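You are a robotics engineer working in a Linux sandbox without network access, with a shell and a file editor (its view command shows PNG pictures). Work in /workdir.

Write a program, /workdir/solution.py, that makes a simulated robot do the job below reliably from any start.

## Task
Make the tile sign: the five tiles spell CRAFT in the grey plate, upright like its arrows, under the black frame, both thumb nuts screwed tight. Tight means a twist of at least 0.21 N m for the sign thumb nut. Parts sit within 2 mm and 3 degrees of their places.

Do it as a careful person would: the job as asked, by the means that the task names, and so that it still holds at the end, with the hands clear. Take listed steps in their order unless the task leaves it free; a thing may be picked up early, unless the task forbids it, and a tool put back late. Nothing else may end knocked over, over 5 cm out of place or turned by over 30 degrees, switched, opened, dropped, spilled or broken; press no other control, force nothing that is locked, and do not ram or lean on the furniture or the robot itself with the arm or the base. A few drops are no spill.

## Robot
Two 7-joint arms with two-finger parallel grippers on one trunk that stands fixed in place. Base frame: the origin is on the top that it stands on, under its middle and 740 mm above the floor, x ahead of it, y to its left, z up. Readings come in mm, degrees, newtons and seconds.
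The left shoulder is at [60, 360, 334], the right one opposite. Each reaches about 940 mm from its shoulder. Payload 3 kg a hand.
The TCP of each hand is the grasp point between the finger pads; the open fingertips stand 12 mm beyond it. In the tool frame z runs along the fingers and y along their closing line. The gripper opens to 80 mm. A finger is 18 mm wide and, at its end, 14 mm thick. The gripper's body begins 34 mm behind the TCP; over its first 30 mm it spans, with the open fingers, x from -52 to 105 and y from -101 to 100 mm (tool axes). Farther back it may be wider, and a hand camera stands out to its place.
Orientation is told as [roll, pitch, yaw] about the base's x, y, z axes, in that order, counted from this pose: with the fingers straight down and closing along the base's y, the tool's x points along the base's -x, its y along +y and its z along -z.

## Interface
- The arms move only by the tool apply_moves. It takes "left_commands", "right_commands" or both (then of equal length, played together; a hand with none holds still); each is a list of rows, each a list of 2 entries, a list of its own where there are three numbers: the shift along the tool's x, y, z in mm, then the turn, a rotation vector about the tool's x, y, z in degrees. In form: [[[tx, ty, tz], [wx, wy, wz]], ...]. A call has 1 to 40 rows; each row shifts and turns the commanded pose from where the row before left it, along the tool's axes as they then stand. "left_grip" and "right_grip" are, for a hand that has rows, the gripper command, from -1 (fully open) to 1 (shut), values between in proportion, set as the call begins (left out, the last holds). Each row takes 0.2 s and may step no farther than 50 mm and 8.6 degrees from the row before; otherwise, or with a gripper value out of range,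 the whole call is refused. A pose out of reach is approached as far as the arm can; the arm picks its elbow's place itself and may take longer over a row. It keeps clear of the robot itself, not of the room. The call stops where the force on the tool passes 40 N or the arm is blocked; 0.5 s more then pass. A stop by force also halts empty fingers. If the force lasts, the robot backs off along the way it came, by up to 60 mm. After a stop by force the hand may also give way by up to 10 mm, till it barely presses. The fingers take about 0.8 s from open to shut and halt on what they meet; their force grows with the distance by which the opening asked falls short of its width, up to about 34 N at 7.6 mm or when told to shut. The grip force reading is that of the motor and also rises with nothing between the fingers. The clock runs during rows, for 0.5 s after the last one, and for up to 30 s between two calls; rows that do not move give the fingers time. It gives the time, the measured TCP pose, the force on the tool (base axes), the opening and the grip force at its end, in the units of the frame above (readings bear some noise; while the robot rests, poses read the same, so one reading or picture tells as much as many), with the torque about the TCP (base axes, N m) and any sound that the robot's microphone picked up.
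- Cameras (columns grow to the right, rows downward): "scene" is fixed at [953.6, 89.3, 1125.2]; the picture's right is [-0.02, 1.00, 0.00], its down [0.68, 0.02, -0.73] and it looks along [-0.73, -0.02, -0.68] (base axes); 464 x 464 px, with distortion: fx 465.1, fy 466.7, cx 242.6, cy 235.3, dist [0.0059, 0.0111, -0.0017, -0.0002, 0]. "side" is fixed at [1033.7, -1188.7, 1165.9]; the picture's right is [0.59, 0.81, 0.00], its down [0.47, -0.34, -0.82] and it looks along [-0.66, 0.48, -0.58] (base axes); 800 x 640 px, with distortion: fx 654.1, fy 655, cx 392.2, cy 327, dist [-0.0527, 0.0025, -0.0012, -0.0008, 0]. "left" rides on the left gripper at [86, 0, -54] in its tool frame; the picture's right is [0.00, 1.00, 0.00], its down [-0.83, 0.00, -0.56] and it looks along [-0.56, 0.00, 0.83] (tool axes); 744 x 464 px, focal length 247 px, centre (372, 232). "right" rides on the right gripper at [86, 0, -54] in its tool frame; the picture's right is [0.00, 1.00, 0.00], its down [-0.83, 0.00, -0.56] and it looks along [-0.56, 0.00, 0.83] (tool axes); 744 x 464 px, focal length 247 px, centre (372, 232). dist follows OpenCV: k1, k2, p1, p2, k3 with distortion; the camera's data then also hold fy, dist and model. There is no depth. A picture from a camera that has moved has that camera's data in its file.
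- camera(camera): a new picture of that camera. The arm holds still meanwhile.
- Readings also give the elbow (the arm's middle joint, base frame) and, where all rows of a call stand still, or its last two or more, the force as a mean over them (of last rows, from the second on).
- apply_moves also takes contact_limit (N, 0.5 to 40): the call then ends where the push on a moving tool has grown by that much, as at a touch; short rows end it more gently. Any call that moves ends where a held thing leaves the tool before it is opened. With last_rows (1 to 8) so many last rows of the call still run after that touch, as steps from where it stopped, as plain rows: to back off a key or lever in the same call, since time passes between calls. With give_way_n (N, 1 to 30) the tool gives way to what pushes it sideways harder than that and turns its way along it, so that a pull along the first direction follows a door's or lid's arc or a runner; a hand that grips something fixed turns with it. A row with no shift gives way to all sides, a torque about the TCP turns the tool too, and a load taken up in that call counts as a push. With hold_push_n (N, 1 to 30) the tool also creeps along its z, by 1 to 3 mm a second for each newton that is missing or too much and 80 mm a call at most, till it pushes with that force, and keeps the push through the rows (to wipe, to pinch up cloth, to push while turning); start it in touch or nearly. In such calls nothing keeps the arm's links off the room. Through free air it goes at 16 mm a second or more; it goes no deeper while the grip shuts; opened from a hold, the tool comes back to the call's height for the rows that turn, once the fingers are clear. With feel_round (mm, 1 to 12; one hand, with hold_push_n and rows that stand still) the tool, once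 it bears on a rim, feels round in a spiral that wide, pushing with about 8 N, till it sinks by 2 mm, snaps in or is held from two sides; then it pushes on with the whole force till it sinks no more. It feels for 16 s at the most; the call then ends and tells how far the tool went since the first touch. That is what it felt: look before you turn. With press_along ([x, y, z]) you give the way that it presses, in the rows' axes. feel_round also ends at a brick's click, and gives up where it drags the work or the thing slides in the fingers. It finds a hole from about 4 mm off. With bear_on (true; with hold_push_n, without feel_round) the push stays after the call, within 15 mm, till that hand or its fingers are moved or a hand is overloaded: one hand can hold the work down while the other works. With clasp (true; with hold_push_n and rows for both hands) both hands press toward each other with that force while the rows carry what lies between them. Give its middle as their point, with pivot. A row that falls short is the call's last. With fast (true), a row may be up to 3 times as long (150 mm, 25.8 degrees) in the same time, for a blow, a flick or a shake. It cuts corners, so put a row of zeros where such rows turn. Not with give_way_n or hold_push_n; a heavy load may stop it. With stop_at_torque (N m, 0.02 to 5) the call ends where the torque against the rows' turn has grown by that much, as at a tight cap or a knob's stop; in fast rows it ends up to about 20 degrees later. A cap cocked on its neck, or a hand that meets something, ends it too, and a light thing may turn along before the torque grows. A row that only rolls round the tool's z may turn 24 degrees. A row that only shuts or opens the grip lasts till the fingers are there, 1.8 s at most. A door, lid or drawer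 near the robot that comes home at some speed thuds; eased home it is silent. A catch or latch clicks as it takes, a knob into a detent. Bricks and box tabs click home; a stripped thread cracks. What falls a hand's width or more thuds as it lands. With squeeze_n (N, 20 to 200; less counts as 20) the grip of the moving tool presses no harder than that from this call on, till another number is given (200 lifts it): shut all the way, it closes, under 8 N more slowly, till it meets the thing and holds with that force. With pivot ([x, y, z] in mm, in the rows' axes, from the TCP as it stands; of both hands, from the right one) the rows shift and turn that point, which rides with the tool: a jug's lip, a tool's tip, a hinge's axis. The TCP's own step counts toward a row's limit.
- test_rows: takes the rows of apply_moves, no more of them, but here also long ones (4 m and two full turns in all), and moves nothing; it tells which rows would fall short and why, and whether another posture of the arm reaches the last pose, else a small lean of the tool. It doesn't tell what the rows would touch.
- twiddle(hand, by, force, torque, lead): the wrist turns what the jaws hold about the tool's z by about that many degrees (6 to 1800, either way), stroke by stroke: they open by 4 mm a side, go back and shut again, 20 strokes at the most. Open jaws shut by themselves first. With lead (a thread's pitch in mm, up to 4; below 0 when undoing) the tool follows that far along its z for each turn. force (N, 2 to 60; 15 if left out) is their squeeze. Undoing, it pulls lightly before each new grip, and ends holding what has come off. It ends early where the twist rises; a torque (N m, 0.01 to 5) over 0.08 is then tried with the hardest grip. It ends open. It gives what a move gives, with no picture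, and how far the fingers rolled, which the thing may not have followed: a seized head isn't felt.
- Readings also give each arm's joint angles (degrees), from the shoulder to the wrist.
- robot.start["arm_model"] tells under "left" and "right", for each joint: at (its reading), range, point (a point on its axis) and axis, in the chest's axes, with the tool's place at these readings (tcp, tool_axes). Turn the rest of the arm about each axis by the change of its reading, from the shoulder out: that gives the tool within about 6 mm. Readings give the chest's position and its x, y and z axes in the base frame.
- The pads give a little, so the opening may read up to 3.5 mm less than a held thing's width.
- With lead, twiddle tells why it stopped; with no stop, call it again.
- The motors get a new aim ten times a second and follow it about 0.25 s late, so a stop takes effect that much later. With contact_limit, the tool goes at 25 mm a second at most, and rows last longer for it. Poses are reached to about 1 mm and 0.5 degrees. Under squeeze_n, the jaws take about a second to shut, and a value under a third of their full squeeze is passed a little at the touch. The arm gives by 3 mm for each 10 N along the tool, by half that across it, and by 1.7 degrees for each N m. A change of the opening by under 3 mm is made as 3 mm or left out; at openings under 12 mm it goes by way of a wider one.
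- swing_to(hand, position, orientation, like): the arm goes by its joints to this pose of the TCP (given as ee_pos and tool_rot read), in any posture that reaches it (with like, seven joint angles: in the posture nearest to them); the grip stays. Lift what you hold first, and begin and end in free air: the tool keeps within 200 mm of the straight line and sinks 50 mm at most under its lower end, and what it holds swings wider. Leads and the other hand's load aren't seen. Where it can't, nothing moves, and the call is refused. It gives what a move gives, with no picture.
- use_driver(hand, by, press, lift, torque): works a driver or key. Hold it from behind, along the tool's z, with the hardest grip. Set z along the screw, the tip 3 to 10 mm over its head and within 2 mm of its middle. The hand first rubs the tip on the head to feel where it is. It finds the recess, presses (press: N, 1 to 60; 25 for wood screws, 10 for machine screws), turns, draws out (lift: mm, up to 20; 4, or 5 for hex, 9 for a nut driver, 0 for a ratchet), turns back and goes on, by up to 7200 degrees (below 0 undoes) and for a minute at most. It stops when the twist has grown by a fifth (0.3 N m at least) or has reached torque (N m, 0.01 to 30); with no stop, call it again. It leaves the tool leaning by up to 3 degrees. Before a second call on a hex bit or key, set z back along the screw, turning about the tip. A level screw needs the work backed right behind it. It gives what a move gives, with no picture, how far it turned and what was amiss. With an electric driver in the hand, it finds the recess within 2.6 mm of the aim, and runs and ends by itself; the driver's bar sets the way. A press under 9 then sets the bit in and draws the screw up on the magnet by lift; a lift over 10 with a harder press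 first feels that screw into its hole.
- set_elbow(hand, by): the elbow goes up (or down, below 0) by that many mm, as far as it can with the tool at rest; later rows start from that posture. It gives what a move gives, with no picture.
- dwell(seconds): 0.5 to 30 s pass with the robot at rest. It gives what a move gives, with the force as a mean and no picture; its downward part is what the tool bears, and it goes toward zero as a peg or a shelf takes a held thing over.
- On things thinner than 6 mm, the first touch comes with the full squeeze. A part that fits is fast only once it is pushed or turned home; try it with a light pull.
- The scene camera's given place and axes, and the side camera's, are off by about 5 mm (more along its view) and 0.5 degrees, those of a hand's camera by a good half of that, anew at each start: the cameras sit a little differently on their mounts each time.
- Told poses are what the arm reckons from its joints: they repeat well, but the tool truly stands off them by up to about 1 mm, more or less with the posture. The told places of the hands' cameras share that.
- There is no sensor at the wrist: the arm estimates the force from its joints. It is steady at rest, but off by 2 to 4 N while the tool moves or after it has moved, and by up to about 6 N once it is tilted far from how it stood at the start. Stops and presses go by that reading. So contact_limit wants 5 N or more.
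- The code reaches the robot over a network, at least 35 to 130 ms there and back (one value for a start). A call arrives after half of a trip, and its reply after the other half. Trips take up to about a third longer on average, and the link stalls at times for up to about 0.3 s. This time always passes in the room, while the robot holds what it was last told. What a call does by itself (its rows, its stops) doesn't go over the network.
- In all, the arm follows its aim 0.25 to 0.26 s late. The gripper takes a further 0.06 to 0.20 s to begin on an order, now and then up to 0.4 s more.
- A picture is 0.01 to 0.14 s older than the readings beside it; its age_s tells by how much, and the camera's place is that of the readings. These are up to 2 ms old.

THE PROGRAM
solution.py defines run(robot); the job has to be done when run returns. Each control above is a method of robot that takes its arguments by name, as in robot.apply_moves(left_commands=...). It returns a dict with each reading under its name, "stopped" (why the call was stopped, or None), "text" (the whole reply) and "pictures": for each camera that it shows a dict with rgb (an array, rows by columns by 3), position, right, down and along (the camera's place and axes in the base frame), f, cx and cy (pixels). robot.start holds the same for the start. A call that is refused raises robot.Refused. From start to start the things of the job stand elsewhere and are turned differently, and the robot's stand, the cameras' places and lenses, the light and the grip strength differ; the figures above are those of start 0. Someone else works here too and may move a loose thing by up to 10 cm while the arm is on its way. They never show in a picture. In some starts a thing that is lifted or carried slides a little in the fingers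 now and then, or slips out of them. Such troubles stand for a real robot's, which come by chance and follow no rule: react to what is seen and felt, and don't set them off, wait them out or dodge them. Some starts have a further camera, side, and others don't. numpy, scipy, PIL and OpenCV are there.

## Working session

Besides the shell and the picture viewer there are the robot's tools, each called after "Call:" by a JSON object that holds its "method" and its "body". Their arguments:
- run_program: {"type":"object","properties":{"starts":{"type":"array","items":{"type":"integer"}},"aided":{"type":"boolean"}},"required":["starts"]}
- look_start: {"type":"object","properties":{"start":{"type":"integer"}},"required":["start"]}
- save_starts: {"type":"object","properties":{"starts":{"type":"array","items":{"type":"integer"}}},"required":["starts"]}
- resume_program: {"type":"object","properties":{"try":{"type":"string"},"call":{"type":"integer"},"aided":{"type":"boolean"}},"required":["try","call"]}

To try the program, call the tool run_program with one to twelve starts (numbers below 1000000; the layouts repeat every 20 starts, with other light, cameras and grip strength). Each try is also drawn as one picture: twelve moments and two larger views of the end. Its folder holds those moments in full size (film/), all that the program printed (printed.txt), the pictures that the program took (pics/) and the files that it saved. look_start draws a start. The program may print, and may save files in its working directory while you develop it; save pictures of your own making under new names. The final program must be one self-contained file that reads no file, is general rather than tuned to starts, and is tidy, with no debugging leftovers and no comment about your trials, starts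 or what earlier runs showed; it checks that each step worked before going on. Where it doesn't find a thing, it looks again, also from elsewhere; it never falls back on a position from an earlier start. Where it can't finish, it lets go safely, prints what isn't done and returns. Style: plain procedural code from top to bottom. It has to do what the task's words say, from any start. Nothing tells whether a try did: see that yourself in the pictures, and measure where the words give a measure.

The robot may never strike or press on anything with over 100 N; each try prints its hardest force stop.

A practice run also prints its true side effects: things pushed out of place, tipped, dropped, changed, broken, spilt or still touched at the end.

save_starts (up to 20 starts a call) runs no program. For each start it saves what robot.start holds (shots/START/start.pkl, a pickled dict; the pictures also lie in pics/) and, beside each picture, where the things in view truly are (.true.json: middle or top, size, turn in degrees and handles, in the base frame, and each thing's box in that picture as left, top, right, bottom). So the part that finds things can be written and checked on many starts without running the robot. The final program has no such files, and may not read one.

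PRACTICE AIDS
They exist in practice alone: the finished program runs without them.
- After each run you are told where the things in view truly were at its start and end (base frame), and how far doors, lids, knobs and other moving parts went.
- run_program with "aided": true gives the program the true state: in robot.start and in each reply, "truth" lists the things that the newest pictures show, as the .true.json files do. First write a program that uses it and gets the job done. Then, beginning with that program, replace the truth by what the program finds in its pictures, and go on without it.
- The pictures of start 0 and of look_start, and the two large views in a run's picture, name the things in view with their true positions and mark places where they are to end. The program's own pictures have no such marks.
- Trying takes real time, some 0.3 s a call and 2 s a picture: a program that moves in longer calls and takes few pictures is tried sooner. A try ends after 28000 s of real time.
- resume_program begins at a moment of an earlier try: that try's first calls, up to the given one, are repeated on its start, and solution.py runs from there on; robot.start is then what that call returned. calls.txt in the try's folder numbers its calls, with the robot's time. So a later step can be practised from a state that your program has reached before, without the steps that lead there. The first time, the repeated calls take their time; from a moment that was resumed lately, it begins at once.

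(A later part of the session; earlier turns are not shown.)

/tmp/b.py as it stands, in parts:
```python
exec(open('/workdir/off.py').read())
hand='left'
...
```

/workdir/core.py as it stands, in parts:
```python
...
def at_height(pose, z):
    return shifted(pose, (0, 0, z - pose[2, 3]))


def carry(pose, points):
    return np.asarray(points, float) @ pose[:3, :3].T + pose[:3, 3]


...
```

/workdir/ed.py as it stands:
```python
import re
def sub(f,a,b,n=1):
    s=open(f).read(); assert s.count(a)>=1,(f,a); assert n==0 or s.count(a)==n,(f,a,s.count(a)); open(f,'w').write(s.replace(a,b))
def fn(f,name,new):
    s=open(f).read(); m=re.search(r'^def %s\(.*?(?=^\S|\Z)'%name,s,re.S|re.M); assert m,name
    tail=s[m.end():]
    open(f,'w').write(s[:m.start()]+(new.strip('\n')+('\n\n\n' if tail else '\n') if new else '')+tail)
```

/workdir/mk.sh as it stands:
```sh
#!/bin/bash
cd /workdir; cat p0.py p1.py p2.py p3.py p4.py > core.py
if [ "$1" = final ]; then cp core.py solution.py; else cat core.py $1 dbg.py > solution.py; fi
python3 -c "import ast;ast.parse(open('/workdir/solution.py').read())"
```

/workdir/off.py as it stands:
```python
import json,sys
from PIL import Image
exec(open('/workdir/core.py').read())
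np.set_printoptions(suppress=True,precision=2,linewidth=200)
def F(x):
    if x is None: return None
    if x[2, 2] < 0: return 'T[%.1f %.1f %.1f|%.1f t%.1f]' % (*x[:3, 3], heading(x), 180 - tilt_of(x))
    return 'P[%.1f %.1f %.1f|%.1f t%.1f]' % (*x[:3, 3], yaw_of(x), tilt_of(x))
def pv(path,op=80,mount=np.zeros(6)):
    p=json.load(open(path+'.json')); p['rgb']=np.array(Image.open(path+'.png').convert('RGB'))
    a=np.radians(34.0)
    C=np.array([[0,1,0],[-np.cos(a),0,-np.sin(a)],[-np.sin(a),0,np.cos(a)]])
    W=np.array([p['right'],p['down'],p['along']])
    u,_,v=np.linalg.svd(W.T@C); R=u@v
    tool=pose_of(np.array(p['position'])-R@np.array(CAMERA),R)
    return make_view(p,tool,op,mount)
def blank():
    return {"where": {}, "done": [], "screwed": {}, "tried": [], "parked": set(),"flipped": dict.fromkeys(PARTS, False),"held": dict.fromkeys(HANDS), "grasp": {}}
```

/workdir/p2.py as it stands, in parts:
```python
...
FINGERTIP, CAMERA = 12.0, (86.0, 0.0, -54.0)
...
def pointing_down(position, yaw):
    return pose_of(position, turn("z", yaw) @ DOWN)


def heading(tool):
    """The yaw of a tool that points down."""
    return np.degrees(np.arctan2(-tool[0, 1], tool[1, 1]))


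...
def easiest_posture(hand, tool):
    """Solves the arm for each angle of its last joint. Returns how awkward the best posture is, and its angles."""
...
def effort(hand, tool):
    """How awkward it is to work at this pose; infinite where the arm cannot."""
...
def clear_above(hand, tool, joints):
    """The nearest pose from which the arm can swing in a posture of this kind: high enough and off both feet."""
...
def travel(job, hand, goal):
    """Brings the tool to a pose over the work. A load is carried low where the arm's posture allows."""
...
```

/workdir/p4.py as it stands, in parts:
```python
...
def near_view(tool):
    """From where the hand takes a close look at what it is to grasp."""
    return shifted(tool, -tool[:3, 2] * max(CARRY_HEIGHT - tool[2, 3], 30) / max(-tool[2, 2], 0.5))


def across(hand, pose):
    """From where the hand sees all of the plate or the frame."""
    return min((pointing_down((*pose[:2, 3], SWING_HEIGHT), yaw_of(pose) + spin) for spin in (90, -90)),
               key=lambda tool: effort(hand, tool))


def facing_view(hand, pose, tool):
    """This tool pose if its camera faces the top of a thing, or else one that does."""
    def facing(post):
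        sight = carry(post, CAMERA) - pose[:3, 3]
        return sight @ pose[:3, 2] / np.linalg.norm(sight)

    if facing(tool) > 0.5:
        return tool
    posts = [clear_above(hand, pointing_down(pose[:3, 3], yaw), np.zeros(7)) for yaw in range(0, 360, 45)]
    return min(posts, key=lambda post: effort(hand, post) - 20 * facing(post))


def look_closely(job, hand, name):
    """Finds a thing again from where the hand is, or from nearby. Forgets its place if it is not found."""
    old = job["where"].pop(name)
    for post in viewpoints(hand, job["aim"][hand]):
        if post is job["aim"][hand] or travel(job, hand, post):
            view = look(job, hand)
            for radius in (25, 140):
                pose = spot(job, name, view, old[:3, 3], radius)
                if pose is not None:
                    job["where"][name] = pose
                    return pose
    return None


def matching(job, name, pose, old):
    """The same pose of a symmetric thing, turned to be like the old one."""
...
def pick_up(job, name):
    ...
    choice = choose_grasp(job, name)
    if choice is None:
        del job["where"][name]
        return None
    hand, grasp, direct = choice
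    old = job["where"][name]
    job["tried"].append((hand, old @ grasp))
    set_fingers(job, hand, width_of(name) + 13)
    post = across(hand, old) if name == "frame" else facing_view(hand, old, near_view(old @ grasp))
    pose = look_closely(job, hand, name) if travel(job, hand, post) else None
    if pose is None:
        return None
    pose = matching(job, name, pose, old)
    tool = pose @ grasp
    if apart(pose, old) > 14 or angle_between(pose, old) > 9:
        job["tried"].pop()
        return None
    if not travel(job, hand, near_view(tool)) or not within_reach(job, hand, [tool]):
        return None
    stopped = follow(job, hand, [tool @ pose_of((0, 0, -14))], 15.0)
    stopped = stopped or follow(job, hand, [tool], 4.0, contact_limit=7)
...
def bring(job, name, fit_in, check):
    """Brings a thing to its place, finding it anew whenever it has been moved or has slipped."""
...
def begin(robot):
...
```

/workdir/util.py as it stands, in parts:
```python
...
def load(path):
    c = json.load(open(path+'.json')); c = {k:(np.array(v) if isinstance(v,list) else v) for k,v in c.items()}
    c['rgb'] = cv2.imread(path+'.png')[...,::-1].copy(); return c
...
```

```bash
cd /workdir && cat > /tmp/t.py <<'EOF'
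import sys; sys.path.insert(0,'/workdir')
from ed import *
sub('p2.py','''            return pose
    return tool


def go_by''','''            return pose
    return tool if easiest_posture(hand, tool)[1] is not None else pointing_down(tool[:3, 3], heading(tool))


def go_by''')
fn('p4.py','facing_view','''
def facing_views(hand, pose, tool):
    """This tool pose if its camera faces the top of a thing, then upright ones that do."""
    def facing(post):
        sight = carry(post, CAMERA) - pose[:3, 3]
        return sight @ pose[:3, 2] / np.linalg.norm(sight)

    if facing(tool) > 0.5:
        yield tool
    posts = [clear_above(hand, pointing_down(pose[:3, 3], yaw), np.zeros(7)) for yaw in range(0, 360, 45)]
    yield from sorted(posts, key=lambda post: effort(hand, post) - 20 * facing(post))[:2]
''')
sub('p4.py','''    post = across(hand, old) if name == "frame" else facing_view(hand, old, near_view(old @ grasp))
    pose = look_closely(job, hand, name) if travel(job, hand, post) else None
    if pose is None:
        return None
''','''    posts = [across(hand, old)] if name == "frame" else facing_views(hand, old, near_view(old @ grasp))
    pose = look_closely(job, hand, name) if any(travel(job, hand, post) for post in posts) else None
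    if pose is None:
        job["where"].pop(name, None)
        return None
''')
EOF
python3 /tmp/t.py && ./mk.sh && python3 /tmp/b.py | sed -n '/leaning/,$p' | head -9
cat > /tmp/r.py <<'EOF'
import pickle,base64,zlib,subprocess
exec(open('/workdir/off.py').read())
j=pickle.load(open('/tmp/j302.pkl','rb'))
d=pickle.load(open('/workdir/runs/042_start302/v214.pkl','rb'))['job']
end=pickle.load(open('/workdir/runs/042_start302/job.pkl','rb'))
d['bare']=end['bare']; d['where']['first nut']=j['where']['first nut']; d['where']['second nut']=j['where']['second nut']; d['flipped']['first nut']=True
d['done'].append('frame'); d['where']['frame']=at_height(d['where']['frame'],27); del d['aim']
blob=base64.b64encode(zlib.compress(pickle.dumps(d))).decode()
open('/workdir/x_res.py','w').write(f'''

def run(robot):
    import pickle,base64,zlib
    job=begin(robot) if 'left_ee_pos' in robot.start else begin(type('R',(),dict(start=robot.dwell(seconds=0.5))))
    job['robot']=robot
    job.update(pickle.loads(zlib.decompress(base64.b64decode("{blob}"))))
    print(bring(job,"first nut",set_nut,check_nut))
''')
subprocess.run(['/workdir/mk.sh','x_res.py'])
EOF
python3 /tmp/r.py
```

```text
leaning
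205 FF0  -   -   -   -  FF0 FF0 nn2
215 FF0  -  FF0  -  FF0 FF0 FF0 nn1
225 FF0  -  FF0  -  FF0 FF0 FF0 nn0
235 FF0  -  FF0  -  FF0 FF0 FF0 nn0
245 FF0  -  FF0 FF0 FF0 FF0 FF0 nn0
255 FF0  -  FF0 FF0 FF0 nn4 FF0 nn0
265 FF0  -  FF0 FF0 FF0 nn3 FF0 nn0
275 nn3 FF1 FF0 FF0 FF0 nn2 nn3 nn0
```

Call:
{"method": "resume_program", "body": {"try": "041_start302", "call": 217, "aided": false}}

```text
start 302: the program ran to its end; ended at 292 s after 39 calls; force stops 0; side effects: none; picture: runs/043_start302/film.png
truly, at the start (base frame, mm): sign plate middle [262.0, 41.0, 19.0], turned -93.0 degrees; purple letter tile middle [397.0, 302.0, 20.0], turned -93.0 degrees; green letter tile middle [401.0, 392.0, 20.0], turned -3.0 degrees; yellow letter tile middle [307.0, 307.0, 20.0], turned -93.0 degrees; red letter tile middle [360.0, -265.0, 20.0], turned 177.0 degrees; blue letter tile middle [355.0, -355.0, 20.0], turned -93.0 degrees; sign frame middle [410.0, 59.0, 23.0], turned -82.0 degrees; sign thumb nut middle [304.0, 434.0, 16.0], turned 41.0 degrees; sign thumb nut middle [260.0, -273.0, 16.0], turned 164.0 degrees; right tile board middle [312.0, -308.0, 8.0], turned -93.0 degrees; frame rest board middle [410.0, 59.0, 10.0], turned -82.0 degrees; left tile board middle [354.0, 349.0, 8.0], turned -93.0 degrees
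truly, at the end (base frame, mm): sign plate middle [262.0, 41.0, 19.0], turned -93.0 degrees; purple letter tile middle [256.0, -75.0, 16.0], turned -93.0 degrees; green letter tile middle [262.0, 40.0, 16.0], turned -93.0 degrees; yellow letter tile middle [265.0, 98.0, 16.0], turned -93.0 degrees; red letter tile middle [269.0, 156.0, 16.0], turned -93.0 degrees; blue letter tile middle [259.0, -18.0, 16.0], turned -93.0 degrees; sign frame middle [263.0, 40.0, 24.0], turned -93.0 degrees; sign thumb nut middle [253.0, -119.0, 40.0], turned 41.0 degrees; sign thumb nut middle [260.0, -273.0, 16.0], turned 164.0 degrees; right tile board middle [313.0, -308.0, 8.0], turned -93.0 degrees; frame rest board middle [410.0, 59.0, 10.0], turned -82.0 degrees; first print browser page middle [363.0, -692.0, 553.0], turned to -44.0 degrees (shut -55.0, open 55.0); second print browser page middle [346.0, -757.0, 553.0], turned to -36.0 degrees (shut -55.0, open 55.0)
truly, parts that move: first print browser page turns from -55 (shut) to 55 (open) degrees: -44 at the start, -44 to -44 on the way, -44 at the end; second print browser page turns from -55 (shut) to 55 (open) degrees: -36 at the start, -36 to -36 on the way, -36 at the end
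                                                                                                                                                                                                                                                                                                                                                                                                                                                                                                                                                                                                                                                                                                                                                                                                                                                                                                                                                                                                                                                                                                                                                                                                                                                                                                                                                                                                                                                                                                                                                                                                                                                                                                                                                                                                                                                                                                                                                                                                                                                                                                                                                                                                                                                                                                                                                                                                                                                                                                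                             
END ['C', 'R', 'A', 'F', 'T', 'frame'] {'first nut': 1} 39 calls 41 s
```

```bash
cd /workdir && sed -i "s/        print('\\\\n' \* 0 + ' ' \* 3000)/        print(('.' + ' ' * 5) * 0 + ' ' * 3000)/" dbg.py; ./mk.sh; cp core.py bak/core_044.py; cat an.py | head -40; df -h /workdir | tail -1; du -sh runs
```

```text
import sys,glob,re
for rd in sorted(sum([glob.glob('/workdir/runs/%s*'%a) for a in sys.argv[1:]],[])):
    out=[];cur='ready';ev=[]
    def flush():
        global ev
        if ev:
            c=[]
            for e in ev:
                if c and c[-1][0]==e: c[-1][1]+=1
                else: c.append([e,1])
            out.append(cur+':'+','.join(e+('*%d'%n if n>1 else '') for e,n in c))
        ev=[]
    first=True
    for l in open(rd+'/printed.txt'):
        s=l.strip()
        if s.startswith('>bring') or s.startswith('>tighten'):
            flush(); cur=('t-' if 'tighten' in s else '')+s.split()[1]
        elif 'held thing left' in s: ev.append('DROP')
        elif 'REFUSED' in s: pass
        elif s.startswith('pick_up') and 'None' in s: ev.append('repick')
        elif s.startswith('>turn_over'): ev.append('FLIP')
        elif 'passed its limit' in s: ev.append('F40')
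        elif s.startswith('>set_down'): ev.append('down')
        elif s.startswith('>survey') and cur!='ready': ev.append('survey')
        elif re.match(r'(see_plate|see_frame_in_hand|check_\w+|see_on_stud|calibrate|screw_down|lay_\w+|set_nut) .*= False',s): ev.append('!'+s.split()[0])
        elif s.startswith('spot') and '140 = None' in s: ev.append('unseen')
        elif s.startswith('sink') and cur in('frame','first','second') : ev.append('sink%.1f'%float(s.split()[-1]))
        elif 'STOP' in s and 'the force on the' not in s: ev.append('STOP['+s.split('STOP')[1][:50]+']')
        elif s.startswith('twist_borne'): ev.append('tw')
    flush()
    print(rd.split('/')[-1],' | '.join(out))
/dev/vda        252G  5.7G   76G   8% /
4.2G	runs
```

Call:
{"method": "run_program", "body": {"starts": [312,313,314,315,316,317,318,319,320,321,322,323], "aided": false}}

```text
start 312: the program ran to its end; ended at 527 s after 354 calls; force stops 0; side effects: none; picture: runs/044_start312/film.png
truly, at the start (base frame, mm): sign plate middle [400.0, 124.0, 19.0], turned 86.0 degrees; purple letter tile middle [278.0, -145.0, 20.0], turned 82.0 degrees; green letter tile middle [265.0, -234.0, 20.0], turned 172.0 degrees; yellow letter tile middle [367.0, -158.0, 20.0], turned 82.0 degrees; red letter tile middle [285.0, 385.0, 20.0], turned 0.0 degrees; blue letter tile middle [285.0, 475.0, 20.0], turned 90.0 degrees; sign frame middle [244.0, 114.0, 23.0], turned 93.0 degrees; sign thumb nut middle [341.0, -274.0, 16.0], turned -147.0 degrees; sign thumb nut middle [373.0, 442.0, 16.0], turned 136.0 degrees; right tile board middle [330.0, 430.0, 8.0], turned 90.0 degrees; left tile board middle [316.0, -196.0, 8.0], turned 82.0 degrees; frame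 rest board middle [244.0, 114.0, 10.0], turned 93.0 degrees
truly, at the end (base frame, mm): sign plate middle [401.0, 124.0, 19.0], turned 86.0 degrees; purple letter tile middle [410.0, 240.0, 16.0], turned 86.0 degrees; green letter tile middle [400.0, 123.0, 16.0], turned 86.0 degrees; yellow letter tile middle [396.0, 66.0, 16.0], turned 86.0 degrees; red letter tile middle [392.0, 8.0, 16.0], turned 86.0 degrees; blue letter tile middle [405.0, 182.0, 16.0], turned 86.0 degrees; sign frame middle [400.0, 125.0, 24.0], turned 85.0 degrees; sign thumb nut middle [388.0, -36.0, 34.0], turned 152.0 degrees; sign thumb nut middle [413.0, 283.0, 34.0], turned 11.0 degrees
                                                                                                                                                                                                                                                                                                                                                                                                                                                                                                                                                                                                                                                                                                                                                                                                                                                                                                                                                                                                                                                                                                                                                                                                                                                                                                                                                                                                                                                                                                                                                                                                                                                                                                                                                                                   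                                                                                                                                                                                                                                                                                                                                                                                                                                                                                                                                                                                                                                                                                           
END ['C', 'R', 'A', 'F', 'T', 'frame', 'first nut', 'second nut'] {'first nut': 1, 'second nut': -1} 354 calls 694 s

start 313: the program ran to its end; ended at 604 s after 411 calls; force stops 0; side effects: none; picture: runs/044_start313/film.png
truly, at the start (base frame, mm): sign plate middle [398.0, 113.0, 19.0], turned 90.0 degrees; purple letter tile middle [274.0, -146.0, 20.0], turned 97.0 degrees; green letter tile middle [285.0, -235.0, 20.0], turned -173.0 degrees; yellow letter tile middle [364.0, -135.0, 20.0], turned 97.0 degrees; red letter tile middle [315.0, 397.0, 20.0], turned 13.0 degrees; blue letter tile middle [294.0, 485.0, 20.0], turned 103.0 degrees; sign frame middle [218.0, 128.0, 23.0], turned 99.0 degrees; sign thumb nut middle [349.0, -259.0, 16.0], turned -150.0 degrees; sign thumb nut middle [364.0, 446.0, 16.0], turned 87.0 degrees; right tile board middle [348.0, 452.0, 8.0], turned 103.0 degrees; left tile board middle [324.0, -185.0, 8.0], turned 97.0 degrees; frame rest board middle [218.0, 128.0, 10.0], turned 99.0 degrees
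truly, at the end (base frame, mm): sign plate middle [399.0, 111.0, 19.0], turned 90.0 degrees; purple letter tile middle [399.0, 227.0, 16.0], turned 90.0 degrees; green letter tile middle [399.0, 111.0, 16.0], turned 90.0 degrees; yellow letter tile middle [398.0, 54.0, 16.0], turned 90.0 degrees; red letter tile middle [398.0, -5.0, 16.0], turned 90.0 degrees; blue letter tile middle [399.0, 169.0, 16.0], turned 90.0 degrees; sign frame middle [398.0, 112.0, 24.0], turned 90.0 degrees; sign thumb nut middle [398.0, -48.0, 34.0], turned -176.0 degrees; sign thumb nut middle [399.0, 271.0, 34.0], turned -44.0 degrees
                                                                                                                                                                                                                                                                                                                                                                                                                                                                                                                                                                                                                                                                                                                                                                                                                                                                                                                                                                                                                                                                                                                                                                                                                                                                                                                                                                                                                                                                                                                                                                                                                                                                                                                                                                                                                                             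                                                                                                                                                                                                                                                                                                                                                                                                                                                                                                                                                                                                                                 
END ['C', 'R', 'A', 'F', 'T', 'frame', 'first nut', 'second nut'] {'first nut': 1, 'second nut': -1} 411 calls 779 s

start 314: the program ran to its end; ended at 805 s after 578 calls; force stops 0; side effects: none; picture: runs/044_start314/film.png
truly, at the start (base frame, mm): sign plate middle [254.0, -85.0, 19.0], turned -97.0 degrees; purple letter tile middle [397.0, 236.0, 20.0], turned -66.0 degrees; green letter tile middle [360.0, 318.0, 20.0], turned 24.0 degrees; yellow letter tile middle [315.0, 199.0, 20.0], turned -66.0 degrees; red letter tile middle [353.0, -353.0, 20.0], turned -174.0 degrees; blue letter tile middle [363.0, -443.0, 20.0], turned -84.0 degrees; sign frame middle [433.0, -57.0, 23.0], turned -107.0 degrees; sign thumb nut middle [276.0, 304.0, 16.0], turned -112.0 degrees; sign thumb nut middle [278.0, -387.0, 16.0], turned -98.0 degrees; right tile board middle [313.0, -403.0, 8.0], turned -84.0 degrees; frame rest board middle [433.0, -57.0, 10.0], turned -107.0 degrees; left tile board middle [337.0, 258.0, 8.0], turned -66.0 degrees
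truly, at the end (base frame, mm): sign plate middle [255.0, -86.0, 19.0], turned -97.0 degrees; purple letter tile middle [241.0, -201.0, 16.0], turned -96.0 degrees; green letter tile middle [254.0, -86.0, 16.0], turned -97.0 degrees; yellow letter tile middle [261.0, -29.0, 16.0], turned -97.0 degrees; red letter tile middle [268.0, 29.0, 16.0], turned -97.0 degrees; blue letter tile middle [248.0, -144.0, 16.0], turned -97.0 degrees; sign frame middle [254.0, -87.0, 24.0], turned -97.0 degrees; sign thumb nut middle [273.0, 73.0, 34.0], turned 145.0 degrees; sign thumb nut middle [236.0, -245.0, 34.0], turned 165.0 degrees; first print browser page middle [363.0, -792.0, 553.0], turned to -44.0 degrees (shut -55.0, open 55.0)
truly, parts that move: first print browser page turns from -55 (shut) to 55 (open) degrees: -44 at the start, -44 to -44 on the way, -44 at the end
                                                                                                                                                                                                                                                                                                                                                                                                                                                                                                                                                                                                                                                                                                                                                                                                                                                                                                                                                                                                                                                                                                                                                                                                                                                                                                                                                                                                                                                                                                                                                                      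                                                                                                                                                                                                                                                                                                                                                                                                                                                                                                                                                                                                                                                                                                                                                                                                                                                                                                       
END ['C', 'R', 'A', 'F', 'T', 'frame', 'first nut', 'second nut'] {'first nut': -1, 'second nut': 1} 578 calls 1021 s

start 315: the program ran to its end; ended at 511 s after 316 calls; force stops 0; side effects: none; picture: runs/044_start315/film.png
truly, at the start (base frame, mm): sign plate middle [240.0, -69.0, 19.0], turned 98.0 degrees; purple letter tile middle [397.0, 193.0, 20.0], turned -83.0 degrees; green letter tile middle [386.0, 283.0, 20.0], turned 7.0 degrees; yellow letter tile middle [308.0, 182.0, 20.0], turned -83.0 degrees; red letter tile middle [364.0, -325.0, 20.0], turned -176.0 degrees; blue letter tile middle [370.0, -415.0, 20.0], turned -86.0 degrees; sign frame middle [434.0, -67.0, 23.0], turned -79.0 degrees; sign thumb nut middle [282.0, 313.0, 16.0], turned 106.0 degrees; sign thumb nut middle [258.0, -342.0, 16.0], turned -170.0 degrees; right tile board middle [322.0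, -373.0, 8.0], turned -86.0 degrees; frame rest board middle [434.0, -67.0, 10.0], turned -79.0 degrees; left tile board middle [347.0, 233.0, 8.0], turned -83.0 degrees
truly, at the end (base frame, mm): sign plate middle [240.0, -69.0, 19.0], turned 98.0 degrees; purple letter tile middle [224.0, 46.0, 16.0], turned 98.0 degrees; green letter tile middle [240.0, -68.0, 16.0], turned 98.0 degrees; yellow letter tile middle [248.0, -126.0, 16.0], turned 98.0 degrees; red letter tile middle [255.0, -183.0, 16.0], turned 98.0 degrees; blue letter tile middle [232.0, -11.0, 16.0], turned 98.0 degrees; sign frame middle [240.0, -69.0, 24.0], turned -82.0 degrees; sign thumb nut middle [219.0, 90.0, 34.0], turned 21.0 degrees; sign thumb nut middle [262.0, -227.0, 34.0], turned 175.0 degrees; first print browser page middle [363.0, -792.0, 553.0], turned to -44.0 degrees (shut -55.0, open 55.0)
truly, parts that move: first print browser page turns from -55 (shut) to 55 (open) degrees: -44 at the start, -44 to -44 on the way, -44 at the end
                                                                                                                                                                                                                                                                                                                                                                                                                                                                                                                                                                                                                                                                                                                                                                                                                                                                                                                                                                                                                                                                                                                                                                                                                                                                                                                                                                                                  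                                                                                                                                                                                                                                                                                                                                                                                                                                                                                                                                                                                                                                                                                                                                                                                                                                                                                                                                                                                                                                                                            
END ['C', 'R', 'A', 'F', 'T', 'frame', 'first nut', 'second nut'] {'first nut': 1, 'second nut': -1} 316 calls 699 s

start 316: the program ran to its end; ended at 574 s after 389 calls; force stops 0; side effects: none; picture: runs/044_start316/film.png
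truly, at the start (base frame, mm): sign plate middle [403.0, -8.0, 19.0], turned 96.0 degrees; purple letter tile middle [263.0, -295.0, 20.0], turned 98.0 degrees; green letter tile middle [276.0, -384.0, 20.0], turned -172.0 degrees; yellow letter tile middle [352.0, -282.0, 20.0], turned 98.0 degrees; red letter tile middle [285.0, 281.0, 20.0], turned -12.0 degrees; blue letter tile middle [303.0, 369.0, 20.0], turned 78.0 degrees; sign frame middle [232.0, -12.0, 23.0], turned 90.0 degrees; sign thumb nut middle [407.0, -395.0, 16.0], turned 150.0 degrees; sign thumb nut middle [364.0, 324.0, 16.0], turned 8.0 degrees; right tile board middle [338.0, 316.0, 8.0], turned 78.0 degrees; left tile board middle [314.0, -333.0, 8.0], turned 98.0 degrees; frame rest board middle [232.0, -12.0, 10.0], turned 90.0 degrees
truly, at the end (base frame, mm): sign plate middle [403.0, -10.0, 19.0], turned 96.0 degrees; purple letter tile middle [392.0, 106.0, 16.0], turned 96.0 degrees; green letter tile middle [403.0, -9.0, 16.0], turned 96.0 degrees; yellow letter tile middle [409.0, -68.0, 16.0], turned 95.0 degrees; red letter tile middle [415.0, -125.0, 16.0], turned 96.0 degrees; blue letter tile middle [397.0, 48.0, 16.0], turned 96.0 degrees; sign frame middle [403.0, -10.0, 24.0], turned 96.0 degrees; sign thumb nut middle [387.0, 150.0, 34.0], turned -109.0 degrees; sign thumb nut middle [418.0, -169.0, 34.0], turned 164.0 degrees; first print browser page middle [287.0, 692.0, 553.0], turned to -44.0 degrees (shut -55.0, open 55.0); second print browser page middle [304.0, 757.0, 553.0], turned to -36.0 degrees (shut -55.0, open 55.0)
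truly, parts that move: first print browser page turns from -55 (shut) to 55 (open) degrees: -44 at the start, -44 to -44 on the way, -44 at the end; second print browser page turns from -55 (shut) to 55 (open) degrees: -36 at the start, -36 to -36 on the way, -36 at the end
                                                                                                                                                                                                                                                                                                                                                                                                                                                                                                                                                                                                                                                                                                                                                                                                                                                                                                                                                                                                                                                                                                                                                                                                                                                                                                                                                                                                                                                                                                                                                                                                                                                                                                                                                                                                                                                                                                                                                                                                                                                                                                                                                                                                            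                                                                                                                                                                                                                                                                  
END ['C', 'R', 'A', 'F', 'T', 'frame', 'first nut', 'second nut'] {'first nut': -1, 'second nut': 1} 389 calls 744 s

start 317: the program ran to its end; ended at 567 s after 385 calls; force stops 0; side effects: none; picture: runs/044_start317/film.png
truly, at the start (base frame, mm): sign plate middle [386.0, 93.0, 19.0], turned 94.0 degrees; purple letter tile middle [274.0, -184.0, 20.0], turned 93.0 degrees; green letter tile middle [279.0, -274.0, 20.0], turned -177.0 degrees; yellow letter tile middle [364.0, -180.0, 20.0], turned 93.0 degrees; red letter tile middle [315.0, 352.0, 20.0], turned -8.0 degrees; blue letter tile middle [328.0, 441.0, 20.0], turned 82.0 degrees; sign frame middle [217.0, 77.0, 23.0], turned 75.0 degrees; sign thumb nut middle [404.0, -297.0, 16.0], turned -6.0 degrees; sign thumb nut middle [412.0, 313.0, 16.0], turned 93.0 degrees; right tile board middle [366.0, 391.0, 8.0], turned 82.0 degrees; first print browser page middle [287.0, 792.0, 553.0], turned to -44.0 degrees (shut -55.0, open 55.0); left tile board middle [322.0, -227.0, 8.0], turned 93.0 degrees
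truly, at the end (base frame, mm): sign plate middle [386.0, 90.0, 19.0], turned 94.0 degrees; purple letter tile middle [378.0, 206.0, 16.0], turned 94.0 degrees; green letter tile middle [386.0, 90.0, 16.0], turned 94.0 degrees; yellow letter tile middle [389.0, 32.0, 16.0], turned 94.0 degrees; red letter tile middle [393.0, -26.0, 16.0], turned 94.0 degrees; blue letter tile middle [382.0, 148.0, 16.0], turned 94.0 degrees; sign frame middle [386.0, 91.0, 24.0], turned 94.0 degrees; sign thumb nut middle [375.0, 250.0, 34.0], turned 83.0 degrees; sign thumb nut middle [396.0, -70.0, 34.0], turned -57.0 degrees; first print browser page middle [287.0, 792.0, 553.0], turned to -44.0 degrees (shut -55.0, open 55.0)
truly, parts that move: first print browser page turns from -55 (shut) to 55 (open) degrees: -44 at the start, -44 to -44 on the way, -44 at the end
                                                                                                                                                                                                                                                                                                                                                                                                                                                                                                                                                                                                                                                                                                                                                                                                                                                                                                                                                                                                                                                                                                                                                                                                                                                                                                                                                                                                                                                                                                                                                                                    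                                                                                                                                                                                                                                                                                                                                                                                                                                                                                                                                                                                                                                                                                                                                                                                                                                                                                          
END ['C', 'R', 'A', 'F', 'T', 'frame', 'first nut', 'second nut'] {'first nut': -1, 'second nut': 1} 385 calls 762 s

start 318: the program ran to its end; ended at 697 s after 458 calls; force stops 0; side effects: none; picture: runs/044_start318/film.png
truly, at the start (base frame, mm): sign plate middle [264.0, -57.0, 19.0], turned -89.0 degrees; purple letter tile middle [367.0, 206.0, 20.0], turned -80.0 degrees; green letter tile middle [353.0, 294.0, 20.0], turned 10.0 degrees; yellow letter tile middle [279.0, 191.0, 20.0], turned -80.0 degrees; red letter tile middle [368.0, -369.0, 20.0], turned 160.0 degrees; blue letter tile middle [337.0, -454.0, 20.0], turned -110.0 degrees; sign frame middle [415.0, -73.0, 23.0], turned -100.0 degrees; sign thumb nut middle [235.0, 326.0, 13.0], turned 45.0 degrees; sign thumb nut middle [252.0, -332.0, 16.0], turned 128.0 degrees; frame rest board middle [415.0, -73.0, 10.0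], turned -100.0 degrees; right tile board middle [311.0, -396.0, 8.0], turned -110.0 degrees; left tile board middle [316.0, 243.0, 8.0], turned -80.0 degrees
truly, at the end (base frame, mm): sign plate middle [263.0, -59.0, 19.0], turned -89.0 degrees; purple letter tile middle [265.0, -174.0, 16.0], turned -89.0 degrees; green letter tile middle [264.0, -59.0, 16.0], turned -89.0 degrees; yellow letter tile middle [263.0, -1.0, 16.0], turned -89.0 degrees; red letter tile middle [262.0, 57.0, 16.0], turned -89.0 degrees; blue letter tile middle [265.0, -116.0, 16.0], turned -89.0 degrees; sign frame middle [264.0, -59.0, 24.0], turned -89.0 degrees; sign thumb nut middle [261.0, 101.0, 34.0], turned -142.0 degrees; sign thumb nut middle [266.0, -219.0, 34.0], turned 8.0 degrees; first print browser page middle [363.0, -792.0, 553.0], turned to -44.0 degrees (shut -55.0, open 55.0)
truly, parts that move: first print browser page turns from -55 (shut) to 55 (open) degrees: -44 at the start, -44 to -44 on the way, -44 at the end
                                                                                                                                                                                                                                                                                                                                                                                                                                                                                                                                                                                                                                                                                                                                                                                                                                                                                                                                                                                                                                                                                                                                                                                                                                                                                                                                                                                                       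                                                                                                                                                                                                                                                                                                                                                                                                                                                                                                                                                                                                                                                                                                                                                                                                                                                                                                                                                                                                                                                                       
END ['C', 'R', 'A', 'F', 'T', 'frame', 'first nut', 'second nut'] {'first nut': 1, 'second nut': -1} 458 calls 902 s

start 319: the program ran to its end; ended at 597 s after 415 calls; force stops 0; side effects: none; picture: runs/044_start319/film.png
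truly, at the start (base frame, mm): sign plate middle [389.0, -78.0, 19.0], turned 93.0 degrees; purple letter tile middle [256.0, -334.0, 20.0], turned 95.0 degrees; green letter tile middle [265.0, -424.0, 20.0], turned -175.0 degrees; yellow letter tile middle [346.0, -326.0, 20.0], turned 95.0 degrees; red letter tile middle [275.0, 168.0, 20.0], turned -1.0 degrees; blue letter tile middle [277.0, 258.0, 20.0], turned 89.0 degrees; sign frame middle [265.0, -75.0, 23.0], turned 90.0 degrees; sign thumb nut middle [270.0, -279.0, 11.0], turned -179.0 degrees; sign thumb nut middle [356.0, 189.0, 16.0], turned -128.0 degrees; right tile board middle [321.0, 213.0, 8.0], turned 89.0 degrees; left tile board middle [305.0, -375.0, 8.0], turned 95.0 degrees
truly, at the end (base frame, mm): sign plate middle [388.0, -78.0, 19.0], turned 93.0 degrees; purple letter tile middle [382.0, 37.0, 16.0], turned 93.0 degrees; green letter tile middle [388.0, -78.0, 16.0], turned 93.0 degrees; yellow letter tile middle [391.0, -136.0, 16.0], turned 93.0 degrees; red letter tile middle [395.0, -194.0, 16.0], turned 93.0 degrees; blue letter tile middle [385.0, -20.0, 16.0], turned 93.0 degrees; sign frame middle [388.0, -78.0, 24.0], turned 93.0 degrees; sign thumb nut middle [397.0, -238.0, 34.0], turned 153.0 degrees; sign thumb nut middle [380.0, 82.0, 34.0], turned 137.0 degrees; first print browser page middle [287.0, 642.0, 553.0], turned to -44.0 degrees (shut -55.0, open 55.0); second print browser page middle [304.0, 707.0, 553.0], turned to -36.0 degrees (shut -55.0, open 55.0)
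truly, parts that move: first print browser page turns from -55 (shut) to 55 (open) degrees: -44 at the start, -44 to -44 on the way, -44 at the end; second print browser page turns from -55 (shut) to 55 (open) degrees: -36 at the start, -36 to -36 on the way, -36 at the end
                                                                                                                                                                                                                                                                                                                                                                                                                                                                                                                                                                                                                                                                                                                                                                                                                                                                                                                                                                                                                                                                                                                                                                                                                                                                                                                                                                                                                                                                                                                                                                                                                                                                                                                                                                                                                                                                                                                                                                                                                                                                                                                                                                                                            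                                                                                                                                                                                                                                                                  
END ['C', 'R', 'A', 'F', 'T', 'frame', 'first nut', 'second nut'] {'first nut': 1, 'second nut': -1} 415 calls 796 s

start 320: the program ran to its end; ended at 549 s after 372 calls; force stops 0; side effects: none; picture: runs/044_start320/film.png
truly, at the start (base frame, mm): sign plate middle [345.0, 45.0, 19.0], turned 90.0 degrees; purple letter tile middle [207.0, -268.0, 20.0], turned 105.0 degrees; green letter tile middle [229.0, -355.0, 20.0], turned -165.0 degrees; yellow letter tile middle [294.0, -245.0, 20.0], turned 105.0 degrees; red letter tile middle [229.0, 299.0, 20.0], turned -6.0 degrees; blue letter tile middle [238.0, 388.0, 20.0], turned 84.0 degrees; sign frame middle [196.0, 17.0, 23.0], turned 97.0 degrees; sign thumb nut middle [351.0, -348.0, 16.0], turned 149.0 degrees; sign thumb nut middle [312.0, 401.0, 16.0], turned 23.0 degrees; right tile board middle [278.0, 339.0, 8.0], turned 84.0 degrees
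truly, at the end (base frame, mm): sign plate middle [346.0, 44.0, 19.0], turned 90.0 degrees; purple letter tile middle [346.0, 160.0, 16.0], turned 90.0 degrees; green letter tile middle [346.0, 44.0, 16.0], turned 90.0 degrees; yellow letter tile middle [346.0, -14.0, 16.0], turned 90.0 degrees; red letter tile middle [346.0, -72.0, 16.0], turned 90.0 degrees; blue letter tile middle [346.0, 102.0, 16.0], turned 90.0 degrees; sign frame middle [346.0, 44.0, 24.0], turned 90.0 degrees; sign thumb nut middle [346.0, 204.0, 34.0], turned -122.0 degrees; sign thumb nut middle [346.0, -116.0, 34.0], turned -103.0 degrees; first print browser page middle [237.0, 742.0, 553.0], turned to -44.0 degrees (shut -55.0, open 55.0)
truly, parts that move: first print browser page turns from -55 (shut) to 55 (open) degrees: -44 at the start, -44 to -44 on the way, -44 at the end
                                                                                                                                                                                                                                                                                                                                                                                                                                                                                                                                                                                                                                                                                                                                                                                                                                                                                                                                                                                                                                                                                                                                                                                                                                                                                                                                                                                                                                                                                                                                                                               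                                                                                                                                                                                                                                                                                                                                                                                                                                                                                                                                                                                                                                                                                                                                                                                                                                                                                               
END ['C', 'R', 'A', 'F', 'T', 'frame', 'first nut', 'second nut'] {'first nut': -1, 'second nut': 1} 372 calls 714 s

start 321: the program ran to its end; ended at 545 s after 363 calls; force stops 0; side effects: none; picture: runs/044_start321/film.png
truly, at the start (base frame, mm): sign plate middle [388.0, -65.0, 19.0], turned 91.0 degrees; purple letter tile middle [259.0, -363.0, 20.0], turned 89.0 degrees; green letter tile middle [257.0, -453.0, 20.0], turned 179.0 degrees; yellow letter tile middle [349.0, -365.0, 20.0], turned 89.0 degrees; red letter tile middle [320.0, 186.0, 20.0], turned 14.0 degrees; blue letter tile middle [298.0, 273.0, 20.0], turned 104.0 degrees; sign frame middle [234.0, -89.0, 23.0], turned 93.0 degrees; sign thumb nut middle [360.0, -477.0, 16.0], turned -134.0 degrees; sign thumb nut middle [405.0, 316.0, 16.0], turned -116.0 degrees; right tile board middle [353.0, 241.0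, 8.0], turned 104.0 degrees; left tile board middle [303.0, -409.0, 8.0], turned 89.0 degrees
truly, at the end (base frame, mm): sign plate middle [388.0, -68.0, 19.0], turned 91.0 degrees; purple letter tile middle [385.0, 48.0, 16.0], turned 91.0 degrees; green letter tile middle [387.0, -68.0, 16.0], turned 91.0 degrees; yellow letter tile middle [389.0, -126.0, 16.0], turned 91.0 degrees; red letter tile middle [390.0, -184.0, 16.0], turned 91.0 degrees; blue letter tile middle [387.0, -10.0, 16.0], turned 91.0 degrees; sign frame middle [387.0, -67.0, 24.0], turned 91.0 degrees; sign thumb nut middle [391.0, -228.0, 34.0], turned -133.0 degrees; sign thumb nut middle [385.0, 92.0, 34.0], turned 146.0 degrees; first print browser page middle [287.0, 642.0, 553.0], turned to -44.0 degrees (shut -55.0, open 55.0); second print browser page middle [304.0, 707.0, 553.0], turned to -36.0 degrees (shut -55.0, open 55.0)
truly, parts that move: first print browser page turns from -55 (shut) to 55 (open) degrees: -44 at the start, -44 to -44 on the way, -44 at the end; second print browser page turns from -55 (shut) to 55 (open) degrees: -36 at the start, -36 to -36 on the way, -36 at the end
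                                                                                                                                                                                                                                                                                                                                                                                                                                                                                                                                                                                                                                                                                                                                                                                                                                                                                                                                                                                                                                                                                                                                                                                                                                                                                                                                                                                                                                                                                                                                                                                                                                                                                                                                                                                                                                                                                                                                                                                                                                                                                                                                                                                                                                                                                                                                                                                                                                                                              
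END ['C', 'R', 'A', 'F', 'T', 'frame', 'first nut', 'second nut'] {'first nut': 1, 'second nut': -1} 363 calls 749 s

start 322: the program ran to its end; ended at 550 s after 357 calls; force stops 0; side effects: none; picture: runs/044_start322/film.png
truly, at the start (base frame, mm): sign plate middle [262.0, 41.0, 19.0], turned -93.0 degrees; purple letter tile middle [397.0, 302.0, 20.0], turned -93.0 degrees; green letter tile middle [401.0, 392.0, 20.0], turned -3.0 degrees; yellow letter tile middle [307.0, 306.0, 20.0], turned -93.0 degrees; red letter tile middle [359.0, -266.0, 20.0], turned 177.0 degrees; blue letter tile middle [355.0, -355.0, 20.0], turned -93.0 degrees; sign frame middle [410.0, 59.0, 23.0], turned -82.0 degrees; sign thumb nut middle [304.0, 434.0, 16.0], turned 41.0 degrees; sign thumb nut middle [260.0, -273.0, 16.0], turned 164.0 degrees; left tile board middle [354.0, 349.0, 8.0], turned -93.0 degrees; right tile board middle [312.0, -308.0, 8.0], turned -93.0 degrees; frame rest board middle [410.0, 59.0, 10.0], turned -82.0 degrees
truly, at the end (base frame, mm): sign plate middle [262.0, 41.0, 19.0], turned -93.0 degrees; purple letter tile middle [256.0, -75.0, 16.0], turned -93.0 degrees; green letter tile middle [263.0, 41.0, 16.0], turned -93.0 degrees; yellow letter tile middle [266.0, 99.0, 16.0], turned -93.0 degrees; red letter tile middle [270.0, 157.0, 16.0], turned -93.0 degrees; blue letter tile middle [259.0, -16.0, 16.0], turned -93.0 degrees; sign frame middle [263.0, 41.0, 24.0], turned -93.0 degrees; sign thumb nut middle [253.0, -119.0, 34.0], turned -84.0 degrees; sign thumb nut middle [272.0, 201.0, 34.0], turned -64.0 degrees; first print browser page middle [363.0, -692.0, 553.0], turned to -44.0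 degrees (shut -55.0, open 55.0); second print browser page middle [346.0, -757.0, 553.0], turned to -36.0 degrees (shut -55.0, open 55.0)
truly, parts that move: first print browser page turns from -55 (shut) to 55 (open) degrees: -44 at the start, -44 to -44 on the way, -44 at the end; second print browser page turns from -55 (shut) to 55 (open) degrees: -36 at the start, -36 to -36 on the way, -36 at the end
                                                                                                                                                                                                                                                                                                                                                                                                                                                                                                                                                                                                                                                                                                                                                                                                                                                                                                                                                                                                                                                                                                                                                                                                                                                                                                                                                                                                                                                                                                                                                                                                                                                                                                                                                                                                                                                                                                                                                                                                                                                                 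                                                                                                                                                                                                                                                                                                                                                                                                             
END ['C', 'R', 'A', 'F', 'T', 'frame', 'first nut', 'second nut'] {'first nut': 1, 'second nut': -1} 357 calls 724 s

start 323: the program ran to its end; ended at 559 s after 347 calls; force stops 0; side effects: none; picture: runs/044_start323/film.png
truly, at the start (base frame, mm): sign plate middle [255.0, -61.0, 19.0], turned -88.0 degrees; purple letter tile middle [366.0, 195.0, 20.0], turned -99.0 degrees; green letter tile middle [380.0, 284.0, 20.0], turned -9.0 degrees; yellow letter tile middle [277.0, 209.0, 20.0], turned -99.0 degrees; red letter tile middle [368.0, -347.0, 20.0], turned 172.0 degrees; blue letter tile middle [356.0, -436.0, 20.0], turned -98.0 degrees; sign frame middle [405.0, -53.0, 23.0], turned -95.0 degrees; sign thumb nut middle [264.0, 328.0, 16.0], turned -8.0 degrees; sign thumb nut middle [257.0, -349.0, 16.0], turned -144.0 degrees; right tile board middle [317.0, -385.0, 8.0], turned -98.0 degrees; frame rest board middle [405.0, -53.0, 10.0], turned -95.0 degrees
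truly, at the end (base frame, mm): sign plate middle [255.0, -63.0, 19.0], turned -88.0 degrees; purple letter tile middle [259.0, -179.0, 16.0], turned -88.0 degrees; green letter tile middle [255.0, -63.0, 16.0], turned -88.0 degrees; yellow letter tile middle [253.0, -5.0, 16.0], turned -88.0 degrees; red letter tile middle [252.0, 53.0, 16.0], turned -88.0 degrees; blue letter tile middle [257.0, -121.0, 16.0], turned -88.0 degrees; sign frame middle [255.0, -62.0, 24.0], turned -88.0 degrees; sign thumb nut middle [251.0, 97.0, 34.0], turned -104.0 degrees; sign thumb nut middle [260.0, -223.0, 34.0], turned -154.0 degrees; first print browser page middle [363.0, -792.0, 553.0], turned to -44.0 degrees (shut -55.0, open 55.0)
truly, parts that move: first print browser page turns from -55 (shut) to 55 (open) degrees: -44 at the start, -44 to -44 on the way, -44 at the end
                                                                                                                                                                                                                                                                                                                                                                                                                                                                                                                                                                                                                                                                                                                                                                                                                                                                                                                                                                                                                                                                                                                                                                                                                                                                                                                                                                                                                                                                                                                                                                     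                                                                                                                                                                                                                                                                                                                                                                                                                                                                                                                                                                                                                                                                                                                                                                                                                                                                                                         
END ['C', 'R', 'A', 'F', 'T', 'frame', 'first nut', 'second nut'] {'first nut': -1, 'second nut': 1} 347 calls 728 s
```

```bash
cd /workdir && python3 an.py 044 042; for d in runs/044_*; do echo -n "$(basename $d): "; grep twist_borne $d/printed.txt | awk '{printf "%s ", $NF}'; echo; done
```

```text
042_start302 A:DROP,!lay_tile,down | frame:sink0.2,sink-0.1 | first:sink2.5 | t-first:tw*11 | second:unseen,repick,sink2.6 | t-second:tw*4
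042_start305 frame:sink4.3,sink1.0,sink6.7,sink-0.6,sink-0.1 | first:sink3.0 | t-first:tw*33 | second:sink3.0 | t-second:tw*2
044_start312 frame:sink4.4,sink0.7,sink-0.2 | first:sink2.2,!see_plate | t-first:tw*7 | second:sink2.5 | t-second:tw*2
044_start313 R:DROP,!lay_tile,down,unseen*2,down | T:unseen*2 | frame:sink0.2,sink-0.1 | first:sink2.7 | t-first:tw*3 | second:sink2.1 | t-second:tw
044_start314 frame:sink0.5,sink11.4,!check_frame,unseen*3,repick,survey,!see_frame_in_hand,!lay_frame,down,sink0.7,unseen*3,survey,sink4.4,sink5.3,sink6.4,sink-0.8,sink-0.1 | first:sink2.7 | t-first:tw*2 | second:unseen,repick,down,sink3.3,sink3.0 | t-second:tw
044_start315 frame:sink0.2,sink-0.4 | first:sink2.8 | t-first:tw*3 | second:sink3.1 | t-second:tw*4
044_start316 R:DROP,!lay_tile,down | frame:repick,sink-0.1,sink3.2,!check_frame,sink0.1,sink0.8 | first:sink3.0 | t-first:tw*3 | second:sink2.5 | t-second:tw*7
044_start317 R:DROP,!lay_tile,down*2 | frame:unseen*2,sink0.3,sink0.0 | first:sink7.1,sink3.0 | t-first:tw*5 | second:sink2.4 | t-second:tw*2
044_start318 R:DROP,!lay_tile,down | T:!see_plate | frame:sink5.9,sink0.7,sink0.1 | first:sink2.5 | t-first:tw*2 | second:down,sink5.5*2,DROP,!set_nut,down,unseen,FLIP,down,sink1.5,sink3.0 | t-second:tw*4
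044_start319 C:down,DROP,!lay_tile,down | T:down | frame:repick,sink-0.3,sink0.2 | first:sink2.4 | t-first:tw | second:down,sink3.0,sink3.3 | t-second:tw*4
044_start320 F:down | T:down | frame:sink-0.3,sink-0.1 | first:sink2.5 | t-first:tw*3 | second:sink2.3 | t-second:tw
044_start321 T:down | frame:sink0.2,sink-0.3 | first:sink3.4 | t-first:tw*8 | second:sink2.2 | t-second:tw*2
044_start322 T:!see_plate | frame:sink0.3,sink0.1 | first:sink3.1 | t-first:tw*14 | second:sink1.5 | t-second:tw*3
044_start323 ready:!calibrate | frame:sink-0.0,sink0.3 | first:sink3.4 | t-first:tw*14 | second:sink3.3 | t-second:tw*4
044_start312: 0.06 -0.06 0.21 0.16 0.08 -0.02 0.30 0.18 0.29 
044_start313: 0.14 0.20 0.40 0.29 
044_start314: 0.16 0.26 0.28 
044_start315: 0.13 0.07 0.31 0.22 0.07 -0.01 0.28 
044_start316: 0.11 -0.02 0.29 0.08 0.02 0.22 0.19 0.07 -0.04 0.30 
044_start317: 0.00 0.21 0.11 -0.03 0.28 0.01 0.29 
044_start318: -0.04 0.29 0.23 0.12 -0.01 0.30 
044_start319: 0.30 0.20 0.05 -0.12 0.27 
044_start320: -0.02 0.22 0.25 0.30 
044_start321: 0.11 0.05 0.23 0.16 0.13 0.04 0.13 0.27 0.03 0.29 
044_start322: 0.01 0.00 0.05 -0.01 0.02 0.01 0.03 0.02 0.20 0.22 0.11 0.05 0.09 0.28 -0.05 0.19 0.27 
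044_start323: 0.08 -0.03 0.24 0.19 0.14 -0.03 0.22 0.14 0.02 0.24 0.20 0.16 0.02 0.33 0.15 0.24 0.24 0.28 
```

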